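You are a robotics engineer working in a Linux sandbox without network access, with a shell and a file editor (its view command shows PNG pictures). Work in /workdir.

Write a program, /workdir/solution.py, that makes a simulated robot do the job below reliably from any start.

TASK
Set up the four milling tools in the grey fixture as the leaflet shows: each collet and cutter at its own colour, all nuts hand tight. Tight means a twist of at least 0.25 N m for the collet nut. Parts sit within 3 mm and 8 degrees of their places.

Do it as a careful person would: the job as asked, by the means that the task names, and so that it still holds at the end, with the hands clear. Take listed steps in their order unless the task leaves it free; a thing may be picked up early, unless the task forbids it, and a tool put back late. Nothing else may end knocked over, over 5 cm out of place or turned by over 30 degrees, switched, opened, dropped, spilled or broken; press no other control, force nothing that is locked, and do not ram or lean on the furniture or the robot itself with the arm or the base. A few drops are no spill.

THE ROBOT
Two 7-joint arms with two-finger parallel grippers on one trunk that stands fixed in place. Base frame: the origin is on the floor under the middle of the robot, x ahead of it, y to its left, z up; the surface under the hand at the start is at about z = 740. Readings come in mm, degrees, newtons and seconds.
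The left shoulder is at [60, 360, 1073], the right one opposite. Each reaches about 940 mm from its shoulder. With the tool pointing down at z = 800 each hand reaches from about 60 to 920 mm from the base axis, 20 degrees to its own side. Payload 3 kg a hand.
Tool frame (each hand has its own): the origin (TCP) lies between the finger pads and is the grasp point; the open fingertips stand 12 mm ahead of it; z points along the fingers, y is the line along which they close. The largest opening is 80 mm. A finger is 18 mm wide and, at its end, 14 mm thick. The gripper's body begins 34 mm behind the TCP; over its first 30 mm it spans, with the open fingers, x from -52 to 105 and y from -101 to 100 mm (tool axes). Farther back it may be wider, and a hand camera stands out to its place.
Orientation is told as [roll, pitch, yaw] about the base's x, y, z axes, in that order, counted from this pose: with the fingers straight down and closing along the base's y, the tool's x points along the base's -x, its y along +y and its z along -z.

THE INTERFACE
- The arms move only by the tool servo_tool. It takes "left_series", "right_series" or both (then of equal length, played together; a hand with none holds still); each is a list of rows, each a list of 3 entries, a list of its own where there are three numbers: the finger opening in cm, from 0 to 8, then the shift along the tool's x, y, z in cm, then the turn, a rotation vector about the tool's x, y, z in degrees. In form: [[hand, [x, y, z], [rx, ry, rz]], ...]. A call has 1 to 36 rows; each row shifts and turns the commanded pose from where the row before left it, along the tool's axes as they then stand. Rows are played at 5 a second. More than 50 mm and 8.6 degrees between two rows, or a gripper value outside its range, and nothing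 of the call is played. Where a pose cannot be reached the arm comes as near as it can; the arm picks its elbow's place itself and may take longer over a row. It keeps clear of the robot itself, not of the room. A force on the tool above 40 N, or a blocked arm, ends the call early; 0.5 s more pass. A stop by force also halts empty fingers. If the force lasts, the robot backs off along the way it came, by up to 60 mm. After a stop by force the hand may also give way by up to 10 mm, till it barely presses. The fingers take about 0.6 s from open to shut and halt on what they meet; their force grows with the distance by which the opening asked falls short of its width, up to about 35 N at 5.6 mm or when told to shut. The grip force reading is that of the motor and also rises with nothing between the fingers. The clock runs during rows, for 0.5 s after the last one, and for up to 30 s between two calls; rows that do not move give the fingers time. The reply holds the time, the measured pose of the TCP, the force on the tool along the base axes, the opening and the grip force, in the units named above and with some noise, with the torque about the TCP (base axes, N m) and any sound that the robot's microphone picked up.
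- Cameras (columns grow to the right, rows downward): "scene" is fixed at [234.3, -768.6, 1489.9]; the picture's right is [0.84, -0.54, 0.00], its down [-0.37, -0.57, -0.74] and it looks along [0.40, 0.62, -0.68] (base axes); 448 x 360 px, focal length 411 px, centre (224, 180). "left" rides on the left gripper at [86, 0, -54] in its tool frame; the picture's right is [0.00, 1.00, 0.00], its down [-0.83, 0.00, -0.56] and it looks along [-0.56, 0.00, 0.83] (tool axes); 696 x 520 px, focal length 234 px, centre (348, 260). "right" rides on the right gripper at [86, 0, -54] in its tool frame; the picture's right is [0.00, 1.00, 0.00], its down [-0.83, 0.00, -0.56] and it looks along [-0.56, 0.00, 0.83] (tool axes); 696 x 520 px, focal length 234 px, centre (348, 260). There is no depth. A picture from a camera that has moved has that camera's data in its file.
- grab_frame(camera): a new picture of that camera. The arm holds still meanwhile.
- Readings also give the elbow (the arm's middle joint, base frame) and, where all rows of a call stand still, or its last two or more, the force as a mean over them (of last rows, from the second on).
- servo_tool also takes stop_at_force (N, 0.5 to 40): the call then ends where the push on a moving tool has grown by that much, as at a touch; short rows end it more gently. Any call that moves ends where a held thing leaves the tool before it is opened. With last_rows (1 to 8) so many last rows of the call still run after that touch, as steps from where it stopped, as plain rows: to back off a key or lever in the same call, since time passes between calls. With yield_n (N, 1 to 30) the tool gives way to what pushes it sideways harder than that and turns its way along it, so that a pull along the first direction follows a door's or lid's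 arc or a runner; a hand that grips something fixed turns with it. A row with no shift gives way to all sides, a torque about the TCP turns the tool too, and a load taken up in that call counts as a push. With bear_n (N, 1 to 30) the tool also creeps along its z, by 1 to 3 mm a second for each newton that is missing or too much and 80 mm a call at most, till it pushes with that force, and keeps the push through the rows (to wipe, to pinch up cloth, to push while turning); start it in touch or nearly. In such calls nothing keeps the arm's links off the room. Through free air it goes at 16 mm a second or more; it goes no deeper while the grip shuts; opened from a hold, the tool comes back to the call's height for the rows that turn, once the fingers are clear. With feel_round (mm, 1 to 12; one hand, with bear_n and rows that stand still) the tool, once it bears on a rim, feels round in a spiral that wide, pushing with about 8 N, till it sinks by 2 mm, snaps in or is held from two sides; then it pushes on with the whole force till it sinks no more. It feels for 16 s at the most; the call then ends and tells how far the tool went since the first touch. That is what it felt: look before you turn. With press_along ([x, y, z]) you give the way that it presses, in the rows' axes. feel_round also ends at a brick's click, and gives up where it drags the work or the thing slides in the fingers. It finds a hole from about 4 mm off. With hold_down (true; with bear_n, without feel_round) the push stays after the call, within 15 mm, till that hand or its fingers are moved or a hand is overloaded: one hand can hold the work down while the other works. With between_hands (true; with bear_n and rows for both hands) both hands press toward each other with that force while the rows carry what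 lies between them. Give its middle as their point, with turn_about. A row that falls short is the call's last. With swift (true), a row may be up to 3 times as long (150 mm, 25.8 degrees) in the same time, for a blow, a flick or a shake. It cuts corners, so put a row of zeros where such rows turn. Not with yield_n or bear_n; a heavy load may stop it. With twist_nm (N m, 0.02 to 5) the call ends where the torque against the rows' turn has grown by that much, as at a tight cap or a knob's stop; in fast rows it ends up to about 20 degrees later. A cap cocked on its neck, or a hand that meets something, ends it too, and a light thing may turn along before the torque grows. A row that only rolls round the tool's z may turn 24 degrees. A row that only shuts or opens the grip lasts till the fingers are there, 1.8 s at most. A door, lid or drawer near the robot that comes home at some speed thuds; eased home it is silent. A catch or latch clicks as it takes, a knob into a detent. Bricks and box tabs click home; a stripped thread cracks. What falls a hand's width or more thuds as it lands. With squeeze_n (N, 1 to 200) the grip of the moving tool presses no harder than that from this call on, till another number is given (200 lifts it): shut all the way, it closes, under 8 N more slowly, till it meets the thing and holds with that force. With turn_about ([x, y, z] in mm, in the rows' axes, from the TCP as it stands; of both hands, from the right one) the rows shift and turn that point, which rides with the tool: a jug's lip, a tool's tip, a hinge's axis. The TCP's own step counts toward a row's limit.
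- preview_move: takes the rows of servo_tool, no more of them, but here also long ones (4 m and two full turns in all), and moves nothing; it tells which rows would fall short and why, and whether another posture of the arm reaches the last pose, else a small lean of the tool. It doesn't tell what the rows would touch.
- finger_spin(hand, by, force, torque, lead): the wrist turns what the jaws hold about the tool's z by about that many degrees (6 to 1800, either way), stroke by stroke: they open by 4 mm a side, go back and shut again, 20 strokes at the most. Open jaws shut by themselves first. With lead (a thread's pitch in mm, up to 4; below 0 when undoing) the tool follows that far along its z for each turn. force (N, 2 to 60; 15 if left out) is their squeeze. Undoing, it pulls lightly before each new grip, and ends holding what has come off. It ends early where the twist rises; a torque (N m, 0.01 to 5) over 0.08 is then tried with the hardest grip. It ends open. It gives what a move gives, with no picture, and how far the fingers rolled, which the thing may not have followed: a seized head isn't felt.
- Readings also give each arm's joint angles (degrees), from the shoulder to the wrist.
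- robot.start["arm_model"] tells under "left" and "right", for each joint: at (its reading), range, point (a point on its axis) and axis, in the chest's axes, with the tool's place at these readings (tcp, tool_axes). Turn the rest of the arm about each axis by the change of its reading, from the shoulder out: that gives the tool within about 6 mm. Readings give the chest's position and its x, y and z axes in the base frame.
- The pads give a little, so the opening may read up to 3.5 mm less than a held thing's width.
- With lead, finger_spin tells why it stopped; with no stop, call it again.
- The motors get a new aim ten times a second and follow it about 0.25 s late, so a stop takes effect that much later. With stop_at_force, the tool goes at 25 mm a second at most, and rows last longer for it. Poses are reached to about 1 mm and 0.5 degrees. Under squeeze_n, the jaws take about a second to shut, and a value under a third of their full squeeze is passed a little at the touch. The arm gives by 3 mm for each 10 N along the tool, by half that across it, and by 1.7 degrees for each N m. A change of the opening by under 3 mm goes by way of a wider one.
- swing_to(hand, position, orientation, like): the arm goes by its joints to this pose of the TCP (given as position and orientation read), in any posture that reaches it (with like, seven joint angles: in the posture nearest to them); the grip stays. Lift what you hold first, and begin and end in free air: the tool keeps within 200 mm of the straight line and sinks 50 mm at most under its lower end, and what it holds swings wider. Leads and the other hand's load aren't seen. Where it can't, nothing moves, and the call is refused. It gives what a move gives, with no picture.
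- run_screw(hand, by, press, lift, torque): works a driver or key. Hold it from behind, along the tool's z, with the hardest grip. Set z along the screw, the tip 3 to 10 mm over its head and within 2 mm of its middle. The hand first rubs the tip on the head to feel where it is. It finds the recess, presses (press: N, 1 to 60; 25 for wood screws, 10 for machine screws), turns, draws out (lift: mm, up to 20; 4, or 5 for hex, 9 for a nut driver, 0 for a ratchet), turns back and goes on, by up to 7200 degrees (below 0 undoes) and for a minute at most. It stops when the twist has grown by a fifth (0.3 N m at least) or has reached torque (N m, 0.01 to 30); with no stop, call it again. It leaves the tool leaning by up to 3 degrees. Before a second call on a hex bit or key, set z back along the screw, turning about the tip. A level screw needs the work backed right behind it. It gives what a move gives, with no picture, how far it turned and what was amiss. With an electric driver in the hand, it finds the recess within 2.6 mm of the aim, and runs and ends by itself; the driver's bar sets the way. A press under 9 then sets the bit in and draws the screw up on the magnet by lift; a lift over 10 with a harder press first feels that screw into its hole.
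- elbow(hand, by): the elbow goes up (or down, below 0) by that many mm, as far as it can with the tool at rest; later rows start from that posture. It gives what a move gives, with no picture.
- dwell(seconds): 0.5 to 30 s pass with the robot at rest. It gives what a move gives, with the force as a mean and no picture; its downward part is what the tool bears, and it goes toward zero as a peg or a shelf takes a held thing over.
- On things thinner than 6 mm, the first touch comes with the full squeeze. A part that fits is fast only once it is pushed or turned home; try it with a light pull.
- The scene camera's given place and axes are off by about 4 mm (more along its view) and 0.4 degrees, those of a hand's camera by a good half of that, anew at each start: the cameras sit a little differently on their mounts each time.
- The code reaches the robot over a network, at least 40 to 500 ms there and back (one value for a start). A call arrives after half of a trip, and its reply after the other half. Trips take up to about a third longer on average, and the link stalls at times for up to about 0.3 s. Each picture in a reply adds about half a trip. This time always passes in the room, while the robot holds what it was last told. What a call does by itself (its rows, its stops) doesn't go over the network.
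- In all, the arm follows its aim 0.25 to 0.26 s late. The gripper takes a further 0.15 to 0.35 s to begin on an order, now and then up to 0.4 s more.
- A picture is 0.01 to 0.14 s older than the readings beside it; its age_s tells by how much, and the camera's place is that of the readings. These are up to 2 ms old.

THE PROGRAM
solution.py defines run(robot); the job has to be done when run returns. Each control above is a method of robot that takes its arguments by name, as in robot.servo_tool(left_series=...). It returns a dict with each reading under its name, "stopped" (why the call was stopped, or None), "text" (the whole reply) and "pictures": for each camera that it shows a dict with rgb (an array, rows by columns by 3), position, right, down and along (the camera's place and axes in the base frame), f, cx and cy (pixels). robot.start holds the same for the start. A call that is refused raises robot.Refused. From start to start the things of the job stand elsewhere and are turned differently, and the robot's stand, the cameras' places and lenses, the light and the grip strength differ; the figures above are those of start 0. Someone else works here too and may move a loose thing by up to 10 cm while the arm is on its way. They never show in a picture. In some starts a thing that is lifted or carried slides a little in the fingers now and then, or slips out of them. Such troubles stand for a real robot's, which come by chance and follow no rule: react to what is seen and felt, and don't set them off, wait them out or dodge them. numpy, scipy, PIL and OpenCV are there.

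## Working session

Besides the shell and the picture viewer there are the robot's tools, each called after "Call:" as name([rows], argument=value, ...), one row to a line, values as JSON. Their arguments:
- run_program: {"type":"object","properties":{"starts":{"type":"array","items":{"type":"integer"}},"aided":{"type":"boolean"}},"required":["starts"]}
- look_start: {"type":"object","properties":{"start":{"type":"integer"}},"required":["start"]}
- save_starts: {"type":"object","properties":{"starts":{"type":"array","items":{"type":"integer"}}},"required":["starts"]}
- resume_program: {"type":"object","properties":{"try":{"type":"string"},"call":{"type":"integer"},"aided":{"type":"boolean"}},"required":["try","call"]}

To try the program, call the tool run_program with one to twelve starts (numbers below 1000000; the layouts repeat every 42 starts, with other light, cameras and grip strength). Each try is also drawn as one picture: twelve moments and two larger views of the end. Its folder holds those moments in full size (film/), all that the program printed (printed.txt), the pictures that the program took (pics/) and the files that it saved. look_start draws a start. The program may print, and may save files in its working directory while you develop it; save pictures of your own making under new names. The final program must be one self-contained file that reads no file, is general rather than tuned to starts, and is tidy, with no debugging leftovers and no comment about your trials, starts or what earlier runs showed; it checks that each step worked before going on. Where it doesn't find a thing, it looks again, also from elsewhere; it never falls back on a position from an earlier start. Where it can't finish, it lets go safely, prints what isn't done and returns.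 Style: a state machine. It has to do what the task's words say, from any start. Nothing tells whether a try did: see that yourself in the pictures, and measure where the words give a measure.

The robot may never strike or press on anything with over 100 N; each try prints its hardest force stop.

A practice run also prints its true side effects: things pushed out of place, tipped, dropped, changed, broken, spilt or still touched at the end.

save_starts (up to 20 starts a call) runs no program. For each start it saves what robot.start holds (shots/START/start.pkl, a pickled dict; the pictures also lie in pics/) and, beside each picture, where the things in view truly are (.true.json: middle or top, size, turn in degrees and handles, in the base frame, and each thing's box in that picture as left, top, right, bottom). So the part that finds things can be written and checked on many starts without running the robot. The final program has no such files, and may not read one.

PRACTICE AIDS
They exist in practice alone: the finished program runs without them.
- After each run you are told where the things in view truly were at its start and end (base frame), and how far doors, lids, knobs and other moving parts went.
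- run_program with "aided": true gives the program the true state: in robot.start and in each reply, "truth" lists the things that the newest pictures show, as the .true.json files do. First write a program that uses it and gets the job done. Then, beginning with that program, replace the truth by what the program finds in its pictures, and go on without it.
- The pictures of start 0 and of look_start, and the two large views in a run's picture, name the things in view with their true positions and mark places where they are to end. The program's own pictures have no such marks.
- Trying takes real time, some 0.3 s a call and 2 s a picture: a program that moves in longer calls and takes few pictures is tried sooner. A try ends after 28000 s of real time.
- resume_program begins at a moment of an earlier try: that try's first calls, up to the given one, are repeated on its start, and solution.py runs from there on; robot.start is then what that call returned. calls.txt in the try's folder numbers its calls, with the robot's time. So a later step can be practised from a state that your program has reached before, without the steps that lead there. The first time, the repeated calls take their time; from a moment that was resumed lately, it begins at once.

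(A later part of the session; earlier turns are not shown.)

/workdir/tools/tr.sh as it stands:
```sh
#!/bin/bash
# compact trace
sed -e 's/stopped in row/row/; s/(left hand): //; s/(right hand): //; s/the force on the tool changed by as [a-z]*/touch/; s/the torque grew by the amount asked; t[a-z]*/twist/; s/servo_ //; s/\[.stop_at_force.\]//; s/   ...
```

Call:
run_program(starts=[81,73,56,113], aided=true)

```text
start 81: the program ran to its end; ended at 1807 s after 926 calls; force stops 0; side effects: none; picture: runs/037_start81/film.png
truly, at the start (base frame, mm): tool holder middle [409.0, -127.0, 763.0], turned -97.0 degrees; red collet middle [737.0, -433.0, 757.0], turned 125.0 degrees; ball nose cutter middle [652.0, -627.0, 779.0], turned -178.0 degrees; tool holder middle [594.0, -250.0, 763.0], turned -150.0 degrees; yellow collet middle [433.0, -392.0, 757.0], turned 77.0 degrees; taper cutter middle [772.0, -624.0, 781.0], turned -178.0 degrees; tool holder middle [714.0, 204.0, 763.0], turned 179.0 degrees; green collet middle [784.0, -487.0, 757.0], turned -134.0 degrees; end cutter middle [592.0, -628.0, 781.0], turned -178.0 degrees; tool holder middle [841.0, 34.0, 763.0], turned 89.0 degrees; blue collet middle [837.0, -440.0, 757.0], turned 122.0 degrees; roughing cutter middle [712.0, -625.0, 780.0], turned -178.0 degrees; collet nut middle [748.0, -198.0, 752.0], turned -54.0 degrees; collet nut middle [886.0, -200.0, 752.0], turned -137.0 degrees; collet nut middle [796.0, -354.0, 752.0], turned 31.0 degrees; collet nut middle [774.0, -283.0, 752.0], turned 87.0 degrees
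truly, at the end (base frame, mm): tool holder middle [680.0, -316.0, 814.0], turned -92.0 degrees; ball nose cutter middle [681.0, -135.0, 881.0], turned -109.0 degrees; tool holder middle [680.0, -406.0, 814.0], turned 88.0 degrees; yellow collet middle [680.0, -226.0, 865.0], turned 34.0 degrees; taper cutter middle [680.0, -226.0, 883.0], turned -164.0 degrees; tool holder middle [680.0, -135.0, 814.0], turned -92.0 degrees; end cutter middle [681.0, -316.0, 883.0], turned -128.0 degrees; tool holder middle [680.0, -226.0, 814.0], turned 88.0 degrees; roughing cutter middle [680.0, -406.0, 882.0], turned -143.0 degrees; collet nut middle [680.0, -135.0, 874.0], turned -58.0 degrees; collet nut middle [680.0, -226.0, 874.0], turned -165.0 degrees; collet nut middle [680.0, -406.0, 874.0], turned 14.0 degrees; collet nut middle [680.0, -316.0, 874.0], turned 71.0 degrees
The tool holder is in place at the green socket.
The tool holder is in place at the blue socket.
The tool holder is in place at the red socket.
Setback in pick: the tool holder is no longer where it was
The tool holder is in place at the yellow socket.
The green collet is in place at the green socket.
The blue collet is in place at the blue socket.
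The yellow collet is in place at the yellow socket.
The red collet is in place at the red socket.
The yellow cutter is in place at the yellow socket.
The green cutter is in place at the green socket.
The blue cutter is in place at the blue socket.
The red cutter is in place at the red socket.
The collet nut is in place at the green socket.
The collet nut is in place at the blue socket.
The collet nut is in place at the yellow socket.
The collet nut is in place at the red socket.
Done at the red socket: the nut withstood a twist of 0.28 N m.
Done at the yellow socket: the nut withstood a twist of 0.28 N m.
Done at the green socket: the nut withstood a twist of 0.28 N m.
Done at the blue socket: the nut withstood a twist of 0.28 N m.

start 73: the program ran to its end; ended at 1663 s after 881 calls; force stops 0; side effects: none; picture: runs/037_start73/film.png
truly, at the start (base frame, mm): tool holder middle [509.0, 175.0, 763.0], turned 0.0 degrees; red collet middle [704.0, -405.0, 757.0], turned 71.0 degrees; ball nose cutter middle [657.0, -547.0, 779.0], turned 160.0 degrees; tool holder middle [382.0, -44.0, 763.0], turned 74.0 degrees; yellow collet middle [437.0, -425.0, 757.0], turned -137.0 degrees; taper cutter middle [770.0, -588.0, 781.0], turned 160.0 degrees; tool holder middle [877.0, 223.0, 763.0], turned 2.0 degrees; green collet middle [695.0, -299.0, 757.0], turned -90.0 degrees; end cutter middle [601.0, -526.0, 781.0], turned 160.0 degrees; tool holder middle [433.0, -198.0, 763.0], turned 71.0 degrees; blue collet middle [576.0, -384.0, 757.0], turned -105.0 degrees; roughing cutter middle [714.0, -567.0, 780.0], turned 160.0 degrees; collet nut middle [788.0, 6.0, 752.0], turned -77.0 degrees; collet nut middle [728.0, -114.0, 752.0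], turned 127.0 degrees; collet nut middle [737.0, -194.0, 752.0], turned 77.0 degrees; collet nut middle [842.0, -327.0, 752.0], turned -47.0 degrees
truly, at the end (base frame, mm): tool holder middle [630.0, -125.0, 814.0], turned 89.0 degrees; red collet middle [630.0, -35.0, 865.0], turned 118.0 degrees; ball nose cutter middle [629.0, -34.0, 881.0], turned -122.0 degrees; tool holder middle [630.0, -306.0, 814.0], turned -92.0 degrees; yellow collet middle [630.0, -125.0, 865.0], turned -157.0 degrees; taper cutter middle [630.0, -125.0, 883.0], turned -129.0 degrees; tool holder middle [630.0, -35.0, 814.0], turned 88.0 degrees; end cutter middle [630.0, -215.0, 883.0], turned -135.0 degrees; tool holder middle [630.0, -215.0, 814.0], turned 88.0 degrees; roughing cutter middle [630.0, -305.0, 882.0], turned 159.0 degrees; collet nut middle [630.0, -35.0, 874.0], turned -150.0 degrees; collet nut middle [630.0, -125.0, 874.0], turned 126.0 degrees; collet nut middle [630.0, -215.0, 874.0], turned 29.0 degrees; collet nut middle [630.0, -306.0, 874.0], turned -129.0 degrees; riser pin middle [638.0, 853.0, 780.0], turned -180.0 degrees
The tool holder is in place at the blue socket.
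The tool holder is in place at the green socket.
The tool holder is in place at the yellow socket.
Setback in pick: the tool holder is no longer where it was
Setback in pick: the left arm was stopped: stopped in row 5 (left hand): the held thing left the tool; the commanded pose is now the measured one
The tool holder is in place at the red socket.
The red collet is in place at the red socket.
The yellow collet is in place at the yellow socket.
The blue collet is in place at the blue socket.
The green collet is in place at the green socket.
The green cutter is in place at the green socket.
The yellow cutter is in place at the yellow socket.
The blue cutter is in place at the blue socket.
The red cutter is in place at the red socket.
The collet nut is in place at the blue socket.
The collet nut is in place at the green socket.
The collet nut is in place at the yellow socket.
The collet nut is in place at the red socket.
Done at the red socket: the nut withstood a twist of 0.28 N m.
Done at the yellow socket: the nut withstood a twist of 0.28 N m.
Done at the green socket: the nut withstood a twist of 0.28 N m.
Done at the blue socket: the nut withstood a twist of 0.28 N m.

start 56: the program ran to its end; ended at 2320 s after 1004 calls; force stops 0; side effects: none; picture: runs/037_start56/film.png
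truly, at the start (base frame, mm): tool holder middle [609.0, 379.0, 763.0], turned 140.0 degrees; red collet middle [703.0, -369.0, 757.0], turned 67.0 degrees; ball nose cutter middle [645.0, -510.0, 779.0], turned -176.0 degrees; tool holder middle [529.0, 45.0, 761.0], turned 43.0 degrees; yellow collet middle [399.0, -280.0, 757.0], turned 152.0 degrees; taper cutter middle [765.0, -502.0, 781.0], turned -176.0 degrees; tool holder middle [462.0, 197.0, 763.0], turned 168.0 degrees; green collet middle [853.0, -326.0, 757.0], turned -24.0 degrees; end cutter middle [585.0, -514.0, 781.0], turned -176.0 degrees; tool holder middle [845.0, -69.0, 765.0], turned 79.0 degrees; blue collet middle [641.0, -450.0, 763.0], turned -176.0 degrees; roughing cutter middle [705.0, -506.0, 780.0], turned -176.0 degrees; collet nut middle [807.0, 109.0, 752.0], turned -172.0 degrees; collet nut middle [828.0, -105.0, 752.0], turned 82.0 degrees; collet nut middle [820.0, -211.0, 752.0], turned -81.0 degrees; collet nut middle [713.0, -299.0, 752.0], turned 72.0 degrees
truly, at the end (base frame, mm): tool holder middle [630.0, 15.0, 814.0], turned 88.0 degrees; red collet middle [630.0, 15.0, 865.0], turned 126.0 degrees; ball nose cutter middle [630.0, 15.0, 881.0], turned -84.0 degrees; tool holder middle [630.0, -166.0, 814.0], turned 89.0 degrees; yellow collet middle [630.0, -76.0, 865.0], turned -173.0 degrees; taper cutter middle [630.0, -76.0, 883.0], turned -115.0 degrees; tool holder middle [630.0, -256.0, 814.0], turned 88.0 degrees; green collet middle [630.0, -166.0, 865.0], turned 32.0 degrees; end cutter middle [630.0, -166.0, 883.0], turned -114.0 degrees; tool holder middle [630.0, -76.0, 814.0], turned -91.0 degrees; blue collet middle [630.0, -256.0, 865.0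], turned -103.0 degrees; roughing cutter middle [630.0, -256.0, 882.0], turned -137.0 degrees; collet nut middle [630.0, -76.0, 874.0], turned 148.0 degrees; collet nut middle [630.0, 15.0, 874.0], turned 26.0 degrees; collet nut middle [630.0, -256.0, 874.0], turned -128.0 degrees; collet nut middle [630.0, -166.0, 874.0], turned 17.0 degrees
The tool holder is in place at the red socket.
The tool holder is in place at the blue socket.
Setback in pick: the hand touched something above the tool holder
Setback in pick: the hand touched something above the tool holder
Setback in pick: the tool holder has slipped out of the hand
The tool holder is in place at the green socket.
The tool holder is in place at the yellow socket.
The yellow collet is in place at the yellow socket.
The red collet is in place at the red socket.
The green collet is in place at the green socket.
The blue collet is in place at the blue socket.
The blue cutter is in place at the blue socket.
The yellow cutter is in place at the yellow socket.
The red cutter is in place at the red socket.
The green cutter is in place at the green socket.
Setback in insert: the right arm was stopped: stopped in row 4 (right hand): the held thing left the tool; the commanded pose is now the measured one
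The collet nut is in place at the red socket.
The collet nut is in place at the yellow socket.
The collet nut is in place at the blue socket.
The collet nut is in place at the green socket.
Done at the red socket: the nut withstood a twist of 0.28 N m.
Done at the yellow socket: the nut withstood a twist of 0.28 N m.
Done at the green socket: the nut withstood a twist of 0.28 N m.
Done at the blue socket: the nut withstood a twist of 0.28 N m.

start 113: the program ran to its end; ended at 2190 s after 1107 calls; force stops 0; side effects: none; picture: runs/037_start113/film.png
truly, at the start (base frame, mm): tool holder middle [671.0, 406.0, 763.0], turned 176.0 degrees; red collet middle [677.0, -382.0, 763.0], turned -166.0 degrees; ball nose cutter middle [633.0, -455.0, 779.0], turned -166.0 degrees; tool holder middle [828.0, 106.0, 763.0], turned -79.0 degrees; yellow collet middle [566.0, -186.0, 757.0], turned 153.0 degrees; taper cutter middle [749.0, -426.0, 781.0], turned -166.0 degrees; tool holder middle [538.0, 198.0, 763.0], turned 21.0 degrees; green collet middle [884.0, -400.0, 757.0], turned 86.0 degrees; end cutter middle [575.0, -469.0, 781.0], turned -166.0 degrees; tool holder middle [488.0, -15.0, 763.0], turned 143.0 degrees; blue collet middle [618.0, -397.0, 763.0], turned -166.0 degrees; roughing cutter middle [691.0, -440.0, 780.0], turned -166.0 degrees; collet nut middle [879.0, -65.0, 752.0], turned 6.0 degrees; collet nut middle [746.0, -31.0, 752.0], turned -40.0 degrees; collet nut middle [823.0, -150.0, 752.0], turned -128.0 degrees; collet nut middle [848.0, -298.0, 752.0], turned -80.0 degrees
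truly, at the end (base frame, mm): tool holder middle [680.0, -116.0, 814.0], turned 89.0 degrees; ball nose cutter middle [680.0, 66.0, 881.0], turned -75.0 degrees; tool holder middle [680.0, -25.0, 814.0], turned 88.0 degrees; yellow collet middle [679.0, -25.0, 865.0], turned -180.0 degrees; taper cutter middle [680.0, -25.0, 883.0], turned -121.0 degrees; tool holder middle [680.0, 65.0, 814.0], turned 88.0 degrees; green collet middle [680.0, -116.0, 865.0], turned 86.0 degrees; end cutter middle [680.0, -115.0, 883.0], turned -155.0 degrees; tool holder middle [680.0, -205.0, 814.0], turned 89.0 degrees; blue collet middle [680.0, -205.0, 865.0], turned -139.0 degrees; roughing cutter middle [680.0, -205.0, 882.0], turned -121.0 degrees; collet nut middle [680.0, -116.0, 874.0], turned -135.0 degrees; collet nut middle [680.0, -205.0, 874.0], turned -72.0 degrees; collet nut middle [680.0, 65.0, 874.0], turned -36.0 degrees; collet nut middle [680.0, -25.0, 874.0], turned -53.0 degrees
The tool holder is in place at the blue socket.
Setback in put_down: the right arm was stopped: stopped in row 1 (right hand): the held thing left the tool; the commanded pose is now the measured one
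The tool holder is in place at the red socket.
Setback in pick: the left arm was stopped: stopped in row 5 (left hand): the held thing left the tool; the commanded pose is now the measured one
The tool holder is in place at the green socket.
The tool holder is in place at the yellow socket.
The yellow collet is in place at the yellow socket.
The blue collet is in place at the blue socket.
The green collet is in place at the green socket.
The red collet is in place at the red socket.
The blue cutter is in place at the blue socket.
The yellow cutter is in place at the yellow socket.
The red cutter is in place at the red socket.
The green cutter is in place at the green socket.
The collet nut is in place at the blue socket.
The collet nut is in place at the green socket.
The collet nut is in place at the yellow socket.
Setback in insert: the collet nut has slipped out of the hand
Setback in check: the collet nut is not at its station
The collet nut is in place at the red socket.
Done at the red socket: the nut withstood a twist of 0.28 N m.
Done at the yellow socket: the nut withstood a twist of 0.28 N m.
Done at the green socket: the nut withstood a twist of 0.28 N m.
Done at the blue socket: the nut withstood a twist of 0.28 N m.
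```

```bash
cd /workdir; for s in 81 73 56 113; do echo "== $s"; tools/tr.sh runs/037_start$s | grep -v -E "touch z|check$|twist|seat$|proud|found|recover|survey|put_down|insert$" | grep -B4 -A1 SETBACK | cut -c1-150; tail -1 runs/037_start$s/trace.txt; done
```

```text
== 81
 see #257 holder g=0.71 moved [-0.9 0.5 -0.1] 0.1 err [-0.2 0.8 -0.8] tilt 90.0/90
 rests [463.8 15.5 762.8] 0.74 err [-0.2 0.5 -0.2] tilt 90.1/90
#279 t=511 pick holder [463.8 15.5 762.8] right cost 4.9 w32.0 lean 40 YELLOW
 see #286 holder g=0.10 moved [ 0.3 20.1 -0.1] 0.8 err [ 14.1 -42.4 -0.3] tilt 90.1/90
 SETBACK the holder is no longer where it was
#340 t=599 pick holder [449.2 78.4 763.3] right cost 5.7 w32.0 lean 40 YELLOW
end #926 t=1807 cpu=185 setbacks 1
== 73
 see #217 holder g=0.64 moved [-0.6 -0.4 0.2] 0.0 err [-1.3 -0.7 -0.7] tilt 90.1/90
 see #227 holder g=0.66 (kept 0.66 slid 0.66) moved [ 0.4 -0. -0.8] 0.2 err [ 0. -0. 0.1] tilt 0.1/0
#255 t=497 pick holder [878.1 221.8 762.9] left cost 2.9 w28.0 lean 20 aside
 see #262 holder g=0.13 moved [-9.1 -8.1 0.1] 3.2 err [54. 42.6 0. ] tilt 89.7/90
 SETBACK the holder is no longer where it was
#317 t=579 pick holder [815.8 170.4 762.7] left cost 2.8 w32.0 lean 11 aside
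--
 rests [460.1 19.3 763.2] 0.71 err [ 1.1 -0.7 0.2] tilt 90.2/90
#346 t=656 pick holder [460.1 19.3 763.2] left cost 2.8 w32.0 lean 40 RED
 see #352 holder g=0.67 moved [-0.7 -0.5 -0.2] 0.1 err [ 0.4 -1.3 0. ] tilt 90.3/90
 #358 [] row 5 the held thing left the tool; the comman z 833.8 F [1.3, -0.5, -0.4] w 0.1 
 SETBACK the left arm was stopped: row 5 the held thing left the tool; the commanded pose is now the measured one
#413 t=747 pick holder [459.5 17.7 760. ] right cost 5.4 w32.0 lean 26 RED
end #881 t=1663 cpu=224 setbacks 2
== 56
 see #99 holder g=0.66 moved [-0.8 -1. 0.1] 0.3 err [-0.8 -0.2 0.4] tilt 90.3/90
 see #110 holder g=0.63 (kept 0.63 slid 0.65) moved [-0.8 -0.1 -0.3] 1.0 err [-0.6 -0.5 0.1] tilt 1.3/1
#131 t=322 pick holder [528.8 45.3 760.4] right cost 2.4 w28.0 lean 16 aside
 see #135 holder g=0.66 moved [-1. -0.9 0. ] 0.1 err [-1.2 -0.6 -0.6] tilt 74.4/74
 SETBACK the hand touched something above the holder
#192 t=431 pick holder [528.9 45.4 760.7] left cost 5.8 w28.0 lean 6 aside
 see #197 holder g=0.71 moved [ 0.9 -0.1 0. ] 0.1 err [ 0.8 0.3 -0.3] tilt 74.3/74
 SETBACK the hand touched something above the holder
#254 t=565 pick holder [529.4 44.8 760.6] right cost 6.9 w16.0 lean 16 aside
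 see #258 holder g=0.63 moved [-0.4 -0.5 -0.1] 0.1 err [ 0. 0.3 -0.5] tilt 74.2/74
 SETBACK the holder has slipped out of the hand
#316 t=705 pick holder [527.4 55. 762.7] left cost 6.9 w16.0 lean 0 aside
--
 see #654 holder g=0.51 moved [-0.8 0.4 0. ] 0.1 err [-1.1 -0.3 0. ] tilt 0.1/0
#662 t=1511 pick nut [460.6 -39.1 752.5] right cost 1.6 w42.0 lean 0 BLUE
 see #667 nut g=0.74 moved [ 0.3 0.1 -0.1] 0.1 err [-0. -0. 0.4] tilt 0.1/0
 #674 [] row 4 the held thing left the tool; the comma z 933.2 F [-0.3, 0.0, 0.2] w 0.0 
 SETBACK the right arm was stopped: row 4 the held thing left the tool; the commanded pose is now the measured one
#727 t=1628 pick nut [481. -18.3 752.4] left cost 1.1 w42.0 lean 0 RED
end #1004 t=2320 cpu=258 setbacks 4
== 113
 see #177 holder g=0.65 (kept 0.65 slid 0.65) moved [-0.9 -0. -0. ] 2.3 err [ 0.1 -1.2 -0.8] tilt 2.3/3
#198 t=386 pick holder [537.7 198.2 762.9] right cost 1.9 w28.0 lean 0 aside
 see #202 holder g=0.72 moved [-0.5 -1.7 0.2] 0.1 err [-0.9 -1.4 0.1] tilt 89.8/90
 #211 [] row 1 the held thing left the tool; the comma z 877.3 F [-0.3, 1.2, -0.4] w 0.0 
 SETBACK the right arm was stopped: row 1 the held thing left the tool; the commanded pose is now the measured one
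#264 t=489 pick holder [545.4 -24.9 760. ] left cost 2.3 w32.0 lean 24 RED
--
 see #285 holder g=0.67 (kept 0.67 slid 0.67) moved [-0.3 0.2 -0.4] 0.1 err [ 0.5 1.2 -0.3] tilt 0.2/0
#310 t=615 pick holder [828.2 106.3 762.7] left cost 3.7 w49.0 lean 19 aside
 see #315 holder g=0.71 moved [ 0.1 -0.2 -0. ] 0.1 err [ 0.4 0.1 -0.3] tilt 90.5/90
 #320 [] row 5 the held thing left the tool; the comman z 833.6 F [-0.4, -0.2, 0.3] w 0.0 
 SETBACK the left arm was stopped: row 5 the held thing left the tool; the commanded pose is now the measured one
#375 t=712 pick holder [671. 406.3 763.7] left cost 5.5 w16.0 lean 10 aside
--
 see #905 holder g=0.53 moved [ 0.7 -1.1 -0.1] 0.4 err [-0.5 -1.2 -0.1] tilt 0.4/0
#914 t=1804 tighten
#967 t=1921 pick nut [ 823.1 -150.7 751.8] right cost 3.3 w42.0 lean 20 RED
 see #971 nut g=0.75 moved [-0.4 0.1 0.1] 0.1 err [-0.3 -0.5 -0.1] tilt 0.1/0
 SETBACK the nut has slipped out of the hand
 SETBACK the nut is not at its station
#1037 t=2024 pick nut [821.9 77.5 752.4] left cost 5.1 w42.0 lean 40 RED
end #1107 t=2190 cpu=276 setbacks 4
```

```bash
cd /workdir; wc -l src/*.py; ls runs | tail -12; cat tools/build.sh; cat src/a_base.py
```

```text
   82 src/a_base.py
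  320 src/b_shapes.py
  192 src/c_arm.py
  369 src/d_vision.py
  183 src/e_plan.py
  628 src/f_job.py
 1774 total
035_start33
035_start34
035_start36
035_start37
035_start39
035_start40
036_start68
036_start71
037_start113
037_start56
037_start73
037_start81
#!/bin/bash
# build.sh [dev [state.pkl]] : concatenates src/*.py into solution.py (with the logging shim if dev)
cd /workdir
cat src/*.py > solution.py
if [ "$1" = dev ]; then cat tools/dev.py >> solution.py; fi
if [ -n "$2" ]; then python3 -c "print('RESUME='+repr(open('$2','rb').read()))" >> solution.py; fi
if [ -n "$DROPS" ]; then echo "DROPS=\"$DROPS\".split()" >> solution.py; fi
if [ -n "$FLIPS" ]; then echo "FLIPS=\"$FLIPS\".split()" >> solution.py; fi
if [ -n "$SCOOPS" ]; then echo "SCOOPS=\"$SCOOPS\".split()" >> solution.py; fi
"""Sets up four milling tools in the fixture: holders, collets, cutters, then nuts.

Things are found by fitting models of their shapes to pictures from the hand cameras. A state machine (Job) then
takes the parts one at a time, lowers each into its place by touch and checks it before it goes on.

Lengths are in mm and angles in degrees, in the robot's base frame unless said otherwise.
"""
from collections import Counter
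from contextlib import suppress
from dataclasses import dataclass, field, replace
from enum import Enum, IntEnum, auto
from functools import cache
from itertools import compress, islice, product

import cv2
import numpy as np
from scipy import ndimage
from scipy.spatial.transform import Rotation

# ---------------------------------------------------------------- geometry

TABLE = 740.0
UP = np.array([0.0, 0.0, 1.0])
FINGERS_DOWN = np.diag([-1.0, 1.0, -1.0])


class Setback(Exception):
    """A step did not work out; the state machine looks again and carries on."""


def unit(v):
    v = np.asarray(v, float)
    return v / np.maximum(np.linalg.norm(v, axis=-1, keepdims=True), 1e-9)


def turned(vector):
    """The rotation matrix of a rotation vector."""
    return Rotation.from_rotvec(vector, degrees=True).as_matrix()


def turn_between(a, b):
    """The rotation vector that leads from axes a to axes b."""
    return Rotation.from_matrix(b @ np.swapaxes(a, -1, -2)).as_rotvec(degrees=True)


def angle_between(a, b):
    return np.degrees(np.arccos(np.clip(np.sum(a * b, axis=-1), -1, 1)))


def heading(yaw, rise=0.0):
    yaw, rise = np.radians(yaw), np.radians(rise)
    return np.array([np.cos(yaw) * np.cos(rise), np.sin(yaw) * np.cos(rise), np.sin(rise)])


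def axes_along(axis):
    """Axes whose z is the given direction."""
    x = unit(np.cross([0, 1, 0] if abs(axis[2]) > 0.7 else UP, axis))
    return np.stack([x, np.cross(axis, x), axis], axis=1)


def tool_axes(yaw, lean=0.0):
    """The tool pointing down, leant about its closing line (camera up above 0), then turned."""
    angles = np.stack(np.broadcast_arrays(yaw, lean), axis=-1)
    return Rotation.from_euler("ZY", angles, degrees=True).as_matrix() @ FINGERS_DOWN


def tilting(axis, tilt):
    """The least turn that brings an axis to this angle from the vertical."""
    return turned(unit(np.cross(UP, axis) + [1e-9, 0, 0]) * (tilt - angle_between(axis, UP)))


def circle(count):
    """Level directions, evenly spread."""
    angles = np.linspace(0, 2 * np.pi, count, endpoint=False)
    return np.column_stack([np.cos(angles), np.sin(angles), np.zeros(count)])


def grid(*ranges):
    """All combinations of the given values, one a row."""
    return np.stack(np.meshgrid(*ranges, indexing="ij"), axis=-1).reshape(-1, len(ranges)).astype(float)
```

```bash
cd /workdir; cat src/f_job.py
```

```text
# ---------------------------------------------------------------- the job

class State(Enum):
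    """Each state is run by the method of Job that it names."""
    SURVEY = "survey"
    CHOOSE = "choose"
    PICK = "pick"
    PUT_DOWN = "put_down"
    INSERT = "insert"
    CHECK = "check"
    PRESS = "press"
    SEAT = "seat"
    TIGHTEN = "tighten"
    RECOVER = "recover"
    FINISH = "finish"
    DONE = None


@dataclass
class Step:
    """A step of the leaflet. Heights are those of the part's origin above the bench."""
    shapes: dict                 # by the station's colour
    mouth: float                 # where its foot meets the top of what is there
    caught: float                # lower than this it is safely in
    seated: float
    touch: float                 # the push that counts as a touch, in N
    probe: float                 # the opening at which the fingertips meet its top
    fasten: State                # what takes it down the last bit


STEPS = (Step(dict.fromkeys(COLOURS, HOLDER), 146, 92, 74, 8, 12, State.SEAT),
         Step(COLLETS, 149, 135, 125, 3, 8, State.PRESS),
         Step(CUTTERS, 177, 155, 143, 3, 0, State.PRESS),
         Step(dict.fromkeys(COLOURS, NUT), 192, 144, 134, 3, 28, State.TIGHTEN))
FULL_TWIST = 0.5                 # N m: what a nut is pulled up with, unless the fingers slip first
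PROOF_TWIST = 0.28               # N m: what it must then withstand without turning
EMPTY = 1.5                      # the opening under which nothing is between the fingers

# Where each hand takes its pictures (x, y, z, yaw, lean): first round, and second round if something is missing.
VIEWS = ({"left": [(550, 340, 1000, 0, 15), (790, 340, 1000, 0, 0), (790, 110, 1000, 0, 0), (550, 110, 1000, 0, 15),
                   (680, 20, 960, 70, 10), (680, 20, 960, -70, 10), (720, 20, 960, 180, 10)],
          "right": [(550, -350, 1000, 0, 15), (550, -580, 1000, 0, 15), (790, -580, 1000, 0, 0),
                    (790, -350, 1000, 0, 0), (790, -120, 1000, 0, 0), (550, -120, 1000, 0, 15),
                    (680, -200, 960, -70, 10), (680, -200, 960, 70, 10), (720, -200, 960, 180, 10)]},
         {"left": [(430, 0, 970, 0, 15), (430, 230, 970, 0, 15), (660, 460, 970, -60, 10), (720, 240, 970, 180, 10),
                   (680, 200, 970, 70, 10)],
          "right": [(430, -230, 970, 0, 15), (430, -470, 970, 0, 15), (660, -660, 970, 60, 10),
                    (720, -430, 970, 180, 10), (680, -400, 970, -70, 10)]})


@dataclass(eq=False)
class Station:
    """A socket of the fixture, with the parts that are in it."""
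    colour: Look
    foot: np.ndarray
    parts: list = field(default_factory=list)
    done: int = 0                # how many of them are checked and fast
    tight: bool = False

    def __str__(self):
        return f"the {self.colour.name.lower()} socket"

    def seated(self, step):
        return Body(step.shapes[self.colour], self.foot + UP * step.seated, np.eye(3))


@dataclass
class Target:
    """Where a part is to go: into a station, or onto the bench."""
    origin: np.ndarray
    tilt: float = 0.0
    cost: float = 0.0
    station: Station = None


@dataclass
class Move:
    cost: float = np.inf
    part: Body = None
    arm: Arm = None
    pick: Poses = None
    target: Target = None

    def __bool__(self):
        return self.part is not None


class Bench:
    """What is known of the things on the bench, and what is best done next."""

    def __init__(self, arms):
        self.arms = arms
        self.fixture = None
        self.furniture = {}
        self.stations, self.loose = [], []
        self.later_costs = {}
        self.failed_picks = []

    def bodies(self, *without):
        fixed = [self.fixture] if self.fixture else []
        stacked = [part for station in self.stations for part in station.parts]
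        return [body for body in fixed + list(self.furniture.values()) + stacked + self.loose if body not in without]

    def solids(self, *without):
        return solids_of(self.bodies(*without))

    @property
    def stage(self):
        return min(station.done for station in self.stations)

    def wanted(self, stage):
        """The shapes that a stage still needs, and how many of each."""
        return Counter(STEPS[stage].shapes[station.colour] for station in self.stations if len(station.parts) <= stage)

    def find_fixture(self, shots):
        """Find the fixture, and learn from it how the cameras sit on their mounts."""
        fixture = find_furniture(FIXTURE, shots, ((300, 950), (-700, 600)), THERE)
        if not fixture:
            return
        for shot in shots:
            shot.hide_behind(fixture.solids)
        fixture = fit(fixture, shots, FLAT, (8, 6, 4, 3, 2, 2), self.arms)
        if fixture.grade > LIKELY:
            self.fixture = fixture
            self.stations = [Station(colour, fixture.at([0, y, 0])) for colour, y in SOCKETS.items()]
            return
        for shot in shots:
            shot.arm.mount_error = np.zeros(6)
            shot.aim()
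            shot.hide_behind([])

    def find_things(self, shots):
        """Find all that can move anew; returns whether nothing is missing."""
        if not self.fixture:
            self.find_fixture(shots)
        if not self.fixture:
            return False
        area = BENCH + self.fixture.origin[:2, None]
        hints, earlier, self.loose, self.furniture = self.loose, self.furniture, [], {}
        for shape in FURNITURE:
            for shot in shots:
                shot.hide_behind(self.solids())
            body = find_furniture(shape, shots, area, LIKELY)
            if body:
                self.furniture[shape] = body
        complete = len(self.furniture) == len(FURNITURE)
        self.furniture = earlier | self.furniture
        if CARRIER in self.furniture:
            hints += [Body(HOLDER, hole, np.eye(3)) for hole in self.furniture[CARRIER].at(CARRIER_HOLES)]
        for stage in (0, 3, 1, 2):
            found = find_parts(self.wanted(stage), shots, self.bodies(), area, hints)
            complete &= len(found) == self.wanted(stage).total()
            self.loose += found
        return complete

    def review(self, body, shot, shift, turn, axes=np.eye(3), before=()):
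        """A body's pose from a close shot, doubted by so much along and about the axes."""
        shot.hide_behind(self.solids(body) + solids_of(before))
        shift, turn = np.array(shift, float), np.array(turn, float)
        return fit(grope(body, [shot], shift, turn, axes), [shot], doubt(shift, turn, axes))

    def way_out(self, part, hand):
        """The level shift, along the part if it can be, that frees it from whatever it reaches in under or into."""
        block = [self.furniture[BLOCK]] if BLOCK in self.furniture else []
        if not lies_low(part) or floor_under(part.origin[None], block)[0] > TABLE:
            return np.zeros(3)
        shifts = np.multiply.outer(np.arange(0, 80, 4), circle(24)).reshape(-1, 3)
        points = np.vstack([part.at(part.shape.hull) + UP * 4, hand])
        gaps = swept_gap(self.solids(), points + shifts[:, None], 4)
        return shifts[np.argmin(3 * np.linalg.norm(shifts, axis=1) - 2 * np.abs(shifts @ part.axis) - 12 * gaps)]

    def sockets_for(self, part, arm):
        """The station that wants this part and is nearest to the arm's side. A nut has to be seen upright first."""
        if part.shape is NUT and part.axis[2] < 0.95:
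            return []
        step = STEPS[self.stage]
        free = [station for station in self.stations
                if len(station.parts) == self.stage and step.shapes[station.colour] is part.shape]
        station = min(free, key=lambda station: np.linalg.norm(station.foot - arm.linkage.points[0]))
        return [Target(station.foot + UP * (step.caught - 2), station=station)]

    def spots_for(self, part, arm):
        """Free places on the bench, handy for both arms, with the ways that the part may rest there."""
        near = self.fixture.origin[0] + BENCH[0, 0] + 90
        spots = grid(np.arange(max(near, 380), 640, 20), np.arange(-300, 301, 20), [TABLE])
        side = np.sign(arm.linkage.points[0, 1])
        costs = np.linalg.norm(spots[:, :2] - [470, 30 * side], axis=1) / 10 - distance(self.solids(part), spots, 110)
        now = 0 if part.shape.stands else angle_between(part.axis, UP)
        rests = [(tilt, height, abs(tilt - now) / 12) for tilt, height in part.shape.rests
                 if tilt < 180 and (tilt or part.shape.stands)]
        rests += [(tilt, -(part.shape.hull @ heading(0, 90 - tilt)).min(), 30) for tilt in (50, 110)]    # to topple
        return [Target(spots[costs.argmin()] + UP * height, tilt, cost) for tilt, height, cost in rests]

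    def picks(self, part, solids, variant):
        """The ways to take a part, dearer where a like one has failed."""
        picks = picks_of(part, solids, variant)
        for failed in self.failed_picks:
            apart = np.linalg.norm(picks.places - failed.places, axis=1) / 30
            apart = np.hypot(apart, angle_between(picks.axes[:, :, 2], failed.axes[:, 2]) / 25)
            along = np.sum(picks.axes[:, :, 1] * failed.axes[:, 1], axis=1) ** 2
            picks = picks.charged(4 * along * np.exp(-apart ** 2))
        return picks

    def best_move(self, parts, targets_for, arm_out, variants=(0,)):
        """The cheapest way to take one of the parts to one of its targets."""
        best = Move()
        for part, variant in product(parts, variants):
            solids = self.solids(part)
            with_space = self.picks(part, solids, variant)
            for arm in self.arms:
                picks = in_reach(arm, with_space.charged(float(arm is not arm_out)).under(best.cost), solids)
                targets = targets_for(part, arm)
                for i, target in product(sorted(np.unique(picks.holds, return_index=True)[1]), targets):
                    pick = picks[i]
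                    if pick.costs + target.cost < best.cost:
                        held = part.within(pick.places, pick.axes)
                        drops = drops_of(arm, held, pick.widths, target, solids, best.cost - pick.costs)
                        if pick.costs + drops.least < best.cost:
                            best = Move(pick.costs + drops.least, part, arm, pick, target)
        return best

    def pick_cost(self, part, bodies):
        solids = solids_of(bodies)
        picks = picks_of(part, solids)
        return min(in_reach(arm, picks, solids).least for arm in self.arms)

    def stranded(self, least):
        """Parts of later stages that will cost so much or more to get at once the tools stand in the way."""
        result = []
        for stage in range(self.stage + 1, len(STEPS)):
            tools = [station.seated(step) for station in self.stations for step in STEPS[:stage + 1]]
            for part in self.loose:
                if part.shape in self.wanted(stage):
                    if part not in self.later_costs:
                        self.later_costs[part] = self.pick_cost(part, [self.fixture, *self.furniture.values(), *tools])
                    if self.later_costs[part] >= least:
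                        result.append(part)
        return result

    def in_the_way(self, parts):
        """The loose parts without which one of these could be taken."""
        return [other for part, other in product(parts, self.loose)
                if other is not part and np.linalg.norm(other.origin - part.origin) < 200
                and np.isfinite(self.pick_cost(part, self.bodies(part, other)))]

    def move_aside(self, parts, arm_out):
        """Bring one of the parts to a free spot; else what blocks it; else the part after all, by an odd hold."""
        return (self.best_move(parts, self.spots_for, arm_out)
                or self.best_move(self.in_the_way(parts), self.spots_for, arm_out)
                or self.best_move(parts, self.spots_for, arm_out, range(1, 13)))

    def next_move(self, arm_out):
        """Bring a stranded part forward if that is easy or will become too hard; else fit a part; else move one."""
        early = self.best_move(self.stranded(6), self.spots_for, arm_out)
        if early.cost >= 6:
            early = self.move_aside(self.stranded(12), arm_out)
        if early:
            return early
        due = [part for part in self.loose if part.shape in self.wanted(self.stage)]
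        direct = self.best_move(due, self.sockets_for, arm_out)
        if direct.cost < 10:
            return direct
        aside = self.move_aside(due, arm_out)
        return aside if aside.cost + 6 < direct.cost else direct


class Job:
    """The state machine."""

    MOST_SETBACKS = 14
    MOST_MOVES = 45
    MOST_TRIES = 4
    MOST_SEARCHES = 4

    def __init__(self, robot):
        self.arms = [Arm(robot, side) for side in ("left", "right")]
        self.bench = Bench(self.arms)
        self.arm = self.arms[0]      # the arm at work
        self.move = Move()
        self.station = None          # the station at work
        self.held = None             # the part in the hand, in the tool's frame
        self.proud = 0.0             # how far the station's newest part stands above its seat
        self.searches = 0            # surveys since a part was last taken
        self.stirred = False         # whether taking it may have shifted a neighbour
        self.setbacks = self.moves = self.tries = 0

    def run(self):
        state = State.SURVEY
        while state is not State.DONE:
            try:
                state = getattr(self, state.value)()
            except Setback as setback:
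                print(f"Setback in {state.value}: {setback}")
                self.setbacks += 1
                state = State.FINISH if self.setbacks > self.MOST_SETBACKS + 2 else State.RECOVER

    # -------- moving

    def travel(self, arm, posture, place=None, axes=None):
        """Take an arm to a posture, or to a pose straight above it, over all that is known."""
        if place is None:
            place, axes = arm.linkage.pose(posture)
        load = self.held.at(self.held.shape.hull) if self.held and arm is self.arm else np.zeros((0, 3))
        goal = arm.linkage.solve(place[None], axes[None], posture[None], 8)[0][0]
        if np.abs(goal - arm.posture).max() > 20 or np.linalg.norm((place - arm.place)[:2]) > 15:
            start, *stops = route(arm, goal, self.bench.solids(), load)
            climb = arm.linkage.pose(start)[0][2] - arm.place[2]
            if climb > 3:
                arm.glide(arm.place + UP * climb)
            for stop in stops:
                arm.swing(stop)
        if np.linalg.norm(place - arm.place) > 3 or np.linalg.norm(turn_between(arm.axes, axes)) > 2:
            arm.glide(place, axes, step=20)

    def park(self, arm):
        if np.abs(arm.posture - Arm.PARK).max() > 15:
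            self.travel(arm, Arm.PARK)

    def use(self, arm):
        for other in self.arms:
            if other is not arm:
                self.park(other)
        self.arm = arm

    def hover(self, pose, rise=HOVER):
        self.travel(self.arm, pose.postures, pose.places + UP * rise, pose.axes)

    def look_from(self, views):
        """Shots from those of the views that the arm at work reaches."""
        arm, views, shots = self.arm, np.array(views, float), []
        arm.set_fingers(80)
        postures, reached = arm.linkage.postures(views[:, :3], tool_axes(views[:, 3], views[:, 4]))
        for posture in postures[reached]:
            with suppress(Setback):
                self.travel(arm, posture)
                shots.append(arm.shoot())
        return shots

    def drop_poses(self, target):
        drops = drops_of(self.arm, self.held, self.move.pick.widths, target, self.bench.solids())
        return drops.charged(np.abs(drops.postures - self.arm.posture).max(axis=1) / 200) if len(drops) else drops

    def carry_to(self, target, rise):
        """Bring the held part this high above a target; returns the tool's pose at the target."""
        drops = self.drop_poses(target)
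        if not len(drops):
            raise Setback(f"there is no way to set the {self.held.shape.name} down")
        self.hover(drops[0], rise)
        self.check_hold()
        return drops[0]

    def grip(self, shape, width):
        """Shut the fingers on a part. To move a small one aside, any hold will do."""
        self.arm.set_fingers(0)
        least = width - 4.5 if self.station or shape is HOLDER else EMPTY
        if not least < self.arm.width < width + 3:
            raise Setback(f"the {shape.name} is not between the fingers")

    def holds(self):
        return self.held is not None and self.arm.width > EMPTY

    def check_hold(self):
        if not self.holds():
            raise Setback(f"the {self.held.shape.name} has slipped out of the hand")

    def let_go(self, opening):
        self.arm.set_fingers(opening)
        self.held = None
        self.arm.rise(HOVER)

    def go_above(self, height, width, roll=None):
        """Bring a hand, fingers straight down and rolled about so far, over this height at the station."""
        handle, target = Body(NUT, np.zeros(3), FINGERS_DOWN), Target(np.r_[self.station.foot[:2], height])
        choices = {}
        for arm in self.arms:
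            poses = drops_of(arm, handle, width, target, self.bench.solids(*self.station.parts))
            if len(poses):
                off = arm.linkage.roll(poses.postures) - (arm.linkage.roll(arm.posture) if roll is None else roll)
                choices[arm] = poses.charged(np.abs(off) / 10 + 4 * (arm is not self.arm))[0]
        if not choices:
            raise Setback(f"{self.station} can't be reached from above")
        self.use(min(choices, key=lambda arm: choices[arm].costs))
        self.hover(choices[self.arm], 55)
        return choices[self.arm]

    def reach_round(self, height, width, roll):
        """Put the open fingers round the station's newest part, with the TCP this high above its origin."""
        part = self.station.parts[-1]
        pose = self.go_above(part.origin[2] + height, width, roll)
        self.arm.set_fingers(width + WIDE)
        if self.arm.glide(pose.places, pose.axes, step=5, stop_at_force=6):
            raise Setback(f"the hand touched something beside the {part.shape.name}")
        self.arm.settle(pose.places, pose.axes, 1.0)
        return pose

    def turn_nut(self, pose, by, step, twist):
        """Roll back to the pose, grip the nut anew and turn it on; returns whether the twist rose that far."""
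        arm = self.arm
        arm.opening = pose.widths + WIDE
        ahead = (turn_between(arm.axes, pose.axes)[2] + 20) % 360 - 20
        if ahead > 2:
            arm.roll(-ahead, 24)
        arm.settle(pose.places, pose.axes, 1.3)
        self.grip(NUT, pose.widths)
        return bool(arm.roll(by, step, twist_nm=twist))

    # -------- the states

    def survey(self):
        """Find the things from above; if any is missing or the last search did not help, look from elsewhere too."""
        shots, aside = [], np.r_[25 * heading(137 * self.searches) * min(self.searches, 1), 0, 0]
        self.searches, self.stirred = self.searches + 1, False
        for views in VIEWS:
            for arm in sorted(self.arms, key=lambda arm: arm is not self.arm):
                self.use(arm)
                shots += self.look_from(views[arm.side] + aside)
            if self.bench.find_things(shots) and self.searches < 3:
                break
        if not self.bench.fixture:
            raise Setback("the fixture is not to be seen")
        return State.CHOOSE

    def choose(self):
        if self.bench.stage == len(STEPS) or self.moves == self.MOST_MOVES:
            return State.FINISH
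        if self.stirred:
            return State.SURVEY
        self.move = self.bench.next_move(self.arm)
        if not self.move:
            print("No part that is due can be found and reached.")
            return State.SURVEY if self.searches < self.MOST_SEARCHES else State.FINISH
        self.moves, self.tries, self.station = self.moves + 1, 0, self.move.target.station
        return State.PICK

    def pick(self):
        """Make sure from close by that the part is still there, take it and lift it."""
        arm, planned, pick = self.move.arm, self.move.part, self.move.pick
        self.use(arm)
        self.bench.failed_picks.append(pick)
        self.hover(pick)
        part = self.bench.review(planned, arm.shoot(), (3, 3, 0.1), (0.1, 0.1, 2))
        if part.grade < THERE or np.linalg.norm(part.origin - planned.origin) > 6:
            raise Setback(f"the {part.shape.name} is no longer where it was")
        place = pick.places + part.origin - planned.origin
        arm.set_fingers(pick.openings)
        arm.settle(place + UP * 45, pick.axes, 1.2)
        if arm.glide(place, pick.axes, step=4, stop_at_force=6) and arm.place[2] > place[2] + 2:
            raise Setback(f"the hand touched something above the {part.shape.name}")
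        self.grip(part.shape, pick.widths)
        self.held = part.within(arm.place, arm.axes)
        self.held.origin[1] = planned.within(pick.places, pick.axes).origin[1]
        self.bench.loose.remove(planned)
        gripped = arm.width
        way_out = self.bench.way_out(part, arm.place + np.vstack([HAND, fingers(gripped)]) @ arm.axes.T)
        self.searches, self.stirred = 0, way_out.any()
        if self.stirred:
            arm.glide(arm.place + way_out + UP * 3, step=3, stop_at_force=10)
        arm.rise(HOVER)
        self.check_hold()
        if arm.width < gripped - 1.5:
            self.lower_onto_bench(part.origin[2], pick.openings)
            raise Setback(f"the {part.shape.name} does not sit firmly in the fingers")
        self.bench.failed_picks.pop()
        return State.INSERT if self.station else State.PUT_DOWN

    def look_at_hold(self, shot):
        """Learn how the part sits in the fingers, in case it slid; returns it as it stands in the room."""
        arm = self.arm

        def seen(swung, shift, pitch):
            part = self.held.carried(np.zeros(3), turned([0, swung, 0])).carried(arm.place, arm.axes)
            return self.bench.review(part, shot, (shift, 0.2, shift), (0.2, pitch, 0.2), arm.axes)

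        kept = seen(0, 0.6, 1.2)
        slid = max((seen(swung, 3, 3) for swung in (0, -9, 9, -18, 18)), key=lambda part: part.grade)
        part = slid if slid.grade > kept.grade + (0.14 if self.tries < 2 else 0.03) else kept
        self.held = part.within(arm.place, arm.axes)
        return part

    def lower_onto_bench(self, height, opening):
        """Lower the held part till it rests, at most to a little under this height, and let go."""
        arm = self.arm
        way = self.held.carried(arm.place, arm.axes).origin[2] - height
        arm.glide(arm.place - UP * (way + 1.5), step=3, stop_at_force=7 if self.held.shape is HOLDER else 3)
        part = self.held.carried(arm.place, arm.axes)
        self.let_go(opening)
        return part

    def put_down(self):
        """Set the part on a free spot, from where it can be taken better, and see how it came to rest."""
        pose = self.carry_to(self.move.target, 40)
        part = self.lower_onto_bench(self.move.target.origin[2], pose.openings)
        shots = self.look_from([(*(part.origin[:2] - 30 * heading(yaw)[:2]), 940, yaw, 10) for yaw in (-70, 0, 70)])
        area = part.origin[:2, None] + [-100, 100]
        found = find_parts({part.shape: 1}, shots, self.bench.bodies(), area, [])
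        self.bench.loose += found
        return State.CHOOSE if found else State.SURVEY

    def insert(self):
        """Line the part up over its station by sight, and lower it in by touch."""
        arm, station, step = self.arm, self.station, STEPS[self.station.done]
        self.tries += 1
        if self.tries > self.MOST_TRIES:
            raise Setback(f"the {self.held.shape.name} does not go in")
        pose = self.carry_to(self.move.target, step.mouth + 30 - step.caught)
        shot = arm.shoot()
        part = self.look_at_hold(shot)
        if angle_between(part.axis, UP) > 8:
            return State.INSERT
        centre = station.foot
        if station.parts:
            holder = self.bench.review(station.parts[0], shot, (0.7, 0.7, 0.1), 0.1, before=[part])
            centre = np.r_[holder.origin[:2], TABLE]
        axes = tilting(part.axis, 0) @ arm.axes
        foot, feel = centre - axes @ self.held.origin, min(1 + 3 * self.tries, 10)
        arm.settle(foot + UP * (step.mouth + 4), axes, 0.7)

        def lands():
            touched = arm.glide(np.r_[arm.place[:2], foot[2] + step.seated - 6], step=2, stop_at_force=step.touch)
            self.check_hold()
            return touched and arm.place[2] < foot[2] + step.caught and np.hypot(*(arm.place - foot)[:2]) < feel + 3

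        landed = lands()
        if not landed and arm.place[2] > foot[2] + step.caught:
            arm.hold_still(3, bear_n=8, feel_round=feel, press_along=(-UP @ arm.axes).tolist())
            landed = lands()
        if not landed:
            arm.rise(foot[2] + step.mouth + 30 - arm.place[2])
            return State.INSERT
        self.let_go(pose.openings)
        station.parts.append(station.seated(step))
        self.tries = 0
        return State.CHECK

    def check(self):
        """Feel with the fingertips how high the station's newest part stands."""
        station, step = self.station, STEPS[self.station.done]
        part = station.parts[-1]
        pose = self.go_above(part.origin[2] + part.shape.top + FINGERTIP, step.probe)
        self.arm.set_fingers(step.probe)
        self.arm.glide(pose.places - UP * 7, pose.axes, step=2.5, stop_at_force=4)
        self.proud = self.arm.place[2] - pose.places[2]
        self.arm.rise(55 - min(self.proud, 0))
        if self.proud < -4:
            station.parts.pop()
            raise Setback(f"the {part.shape.name} is not at its station")
        slack = part.shape is NUT and not station.tight and self.tries < self.MOST_TRIES
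        if self.proud < 2 and not slack:
            print(f"The {part.shape.name} is in place at {station}.")
            station.done += 1
            return State.CHOOSE
        self.tries += 1
        if self.tries > 2 * self.MOST_TRIES:
            return State.FINISH
        return step.fasten if self.proud < step.caught - step.seated else State.PRESS

    def press(self):
        """Work a part that has caught on something down into its place."""
        shape = self.station.parts[-1].shape
        height, width = shape.grips[0][:2]
        self.reach_round(height + 4 + self.proud, width, 45 * (-1) ** self.tries)
        self.grip(shape, width)
        self.arm.rise(1.5)
        self.arm.hold_still(3, bear_n=8, feel_round=4)
        self.let_go(width + WIDE)
        return State.CHECK

    def seat(self):
        """Turn the holder to and fro under a light push until its slots take the keys."""
        pose = self.reach_round(52, 32, -100)
        self.grip(HOLDER, 32)
        for way in (1, 1, 1, -1, -1, -1):
            if self.arm.roll(66 * way, 2, wait=3, bear_n=10, twist_nm=0.4) or self.arm.place[2] < pose.places[2] - 6:
                break
        self.let_go(32 + WIDE)
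        return State.CHECK

    def tighten(self):
        """Run the nut down, pull it tight slowly, and prove it. The hand keeps its height, clear of the cutters."""
        pose = self.reach_round(17, 42, -132)
        for _ in range(9):
            if self.turn_nut(pose, 264, 24, PROOF_TWIST):
                self.turn_nut(pose, 60, 2, FULL_TWIST)
                self.station.tight = self.turn_nut(pose, 9, 1, PROOF_TWIST)
                if self.station.tight:
                    break
        self.let_go(42 + WIDE)
        return State.CHECK

    def recover(self):
        """Free the hand; then see to the station at work, or look at everything anew."""
        arm, station = self.arm, self.station
        if self.holds():
            arm.rise(20)
            targets = self.bench.spots_for(self.held.carried(arm.place, arm.axes), arm)
            self.move = replace(self.move, target=min(targets, key=lambda target: self.drop_poses(target).least))
            return State.PUT_DOWN
        if self.held and station and np.hypot(*(self.held.carried(arm.place, arm.axes).origin - station.foot)[:2]) < 20:
            station.parts.append(station.seated(STEPS[station.done]))
        self.let_go(arm.width + WIDE)
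        if self.setbacks > self.MOST_SETBACKS:
            return State.FINISH
        return State.CHECK if station and len(station.parts) > station.done else State.SURVEY

    def finish(self):
        """Let go, draw both arms back, and tell what is done and what is not."""
        try:
            if self.held:
                self.lower_onto_bench(TABLE, self.arm.width + NARROW)
            for arm in self.arms:
                self.park(arm)
        except Setback as setback:
            print(f"The arms are not drawn back: {setback}")
        if not self.bench.stations:
            print("Not done: nothing is set up, as the fixture was not found.")
        for station in self.bench.stations:
            missing = [step.shapes[station.colour].name for step in STEPS[station.done:]]
            if missing:
                print(f"Not done at {station}: {', '.join(missing)}.")
            elif not station.tight:
                print(f"Not done at {station}: the nut did not prove tight.")
            else:
                print(f"Done at {station}: the nut withstood a twist of {PROOF_TWIST} N m.")
        return State.DONE


def run(robot):
    Job(robot).run()
```

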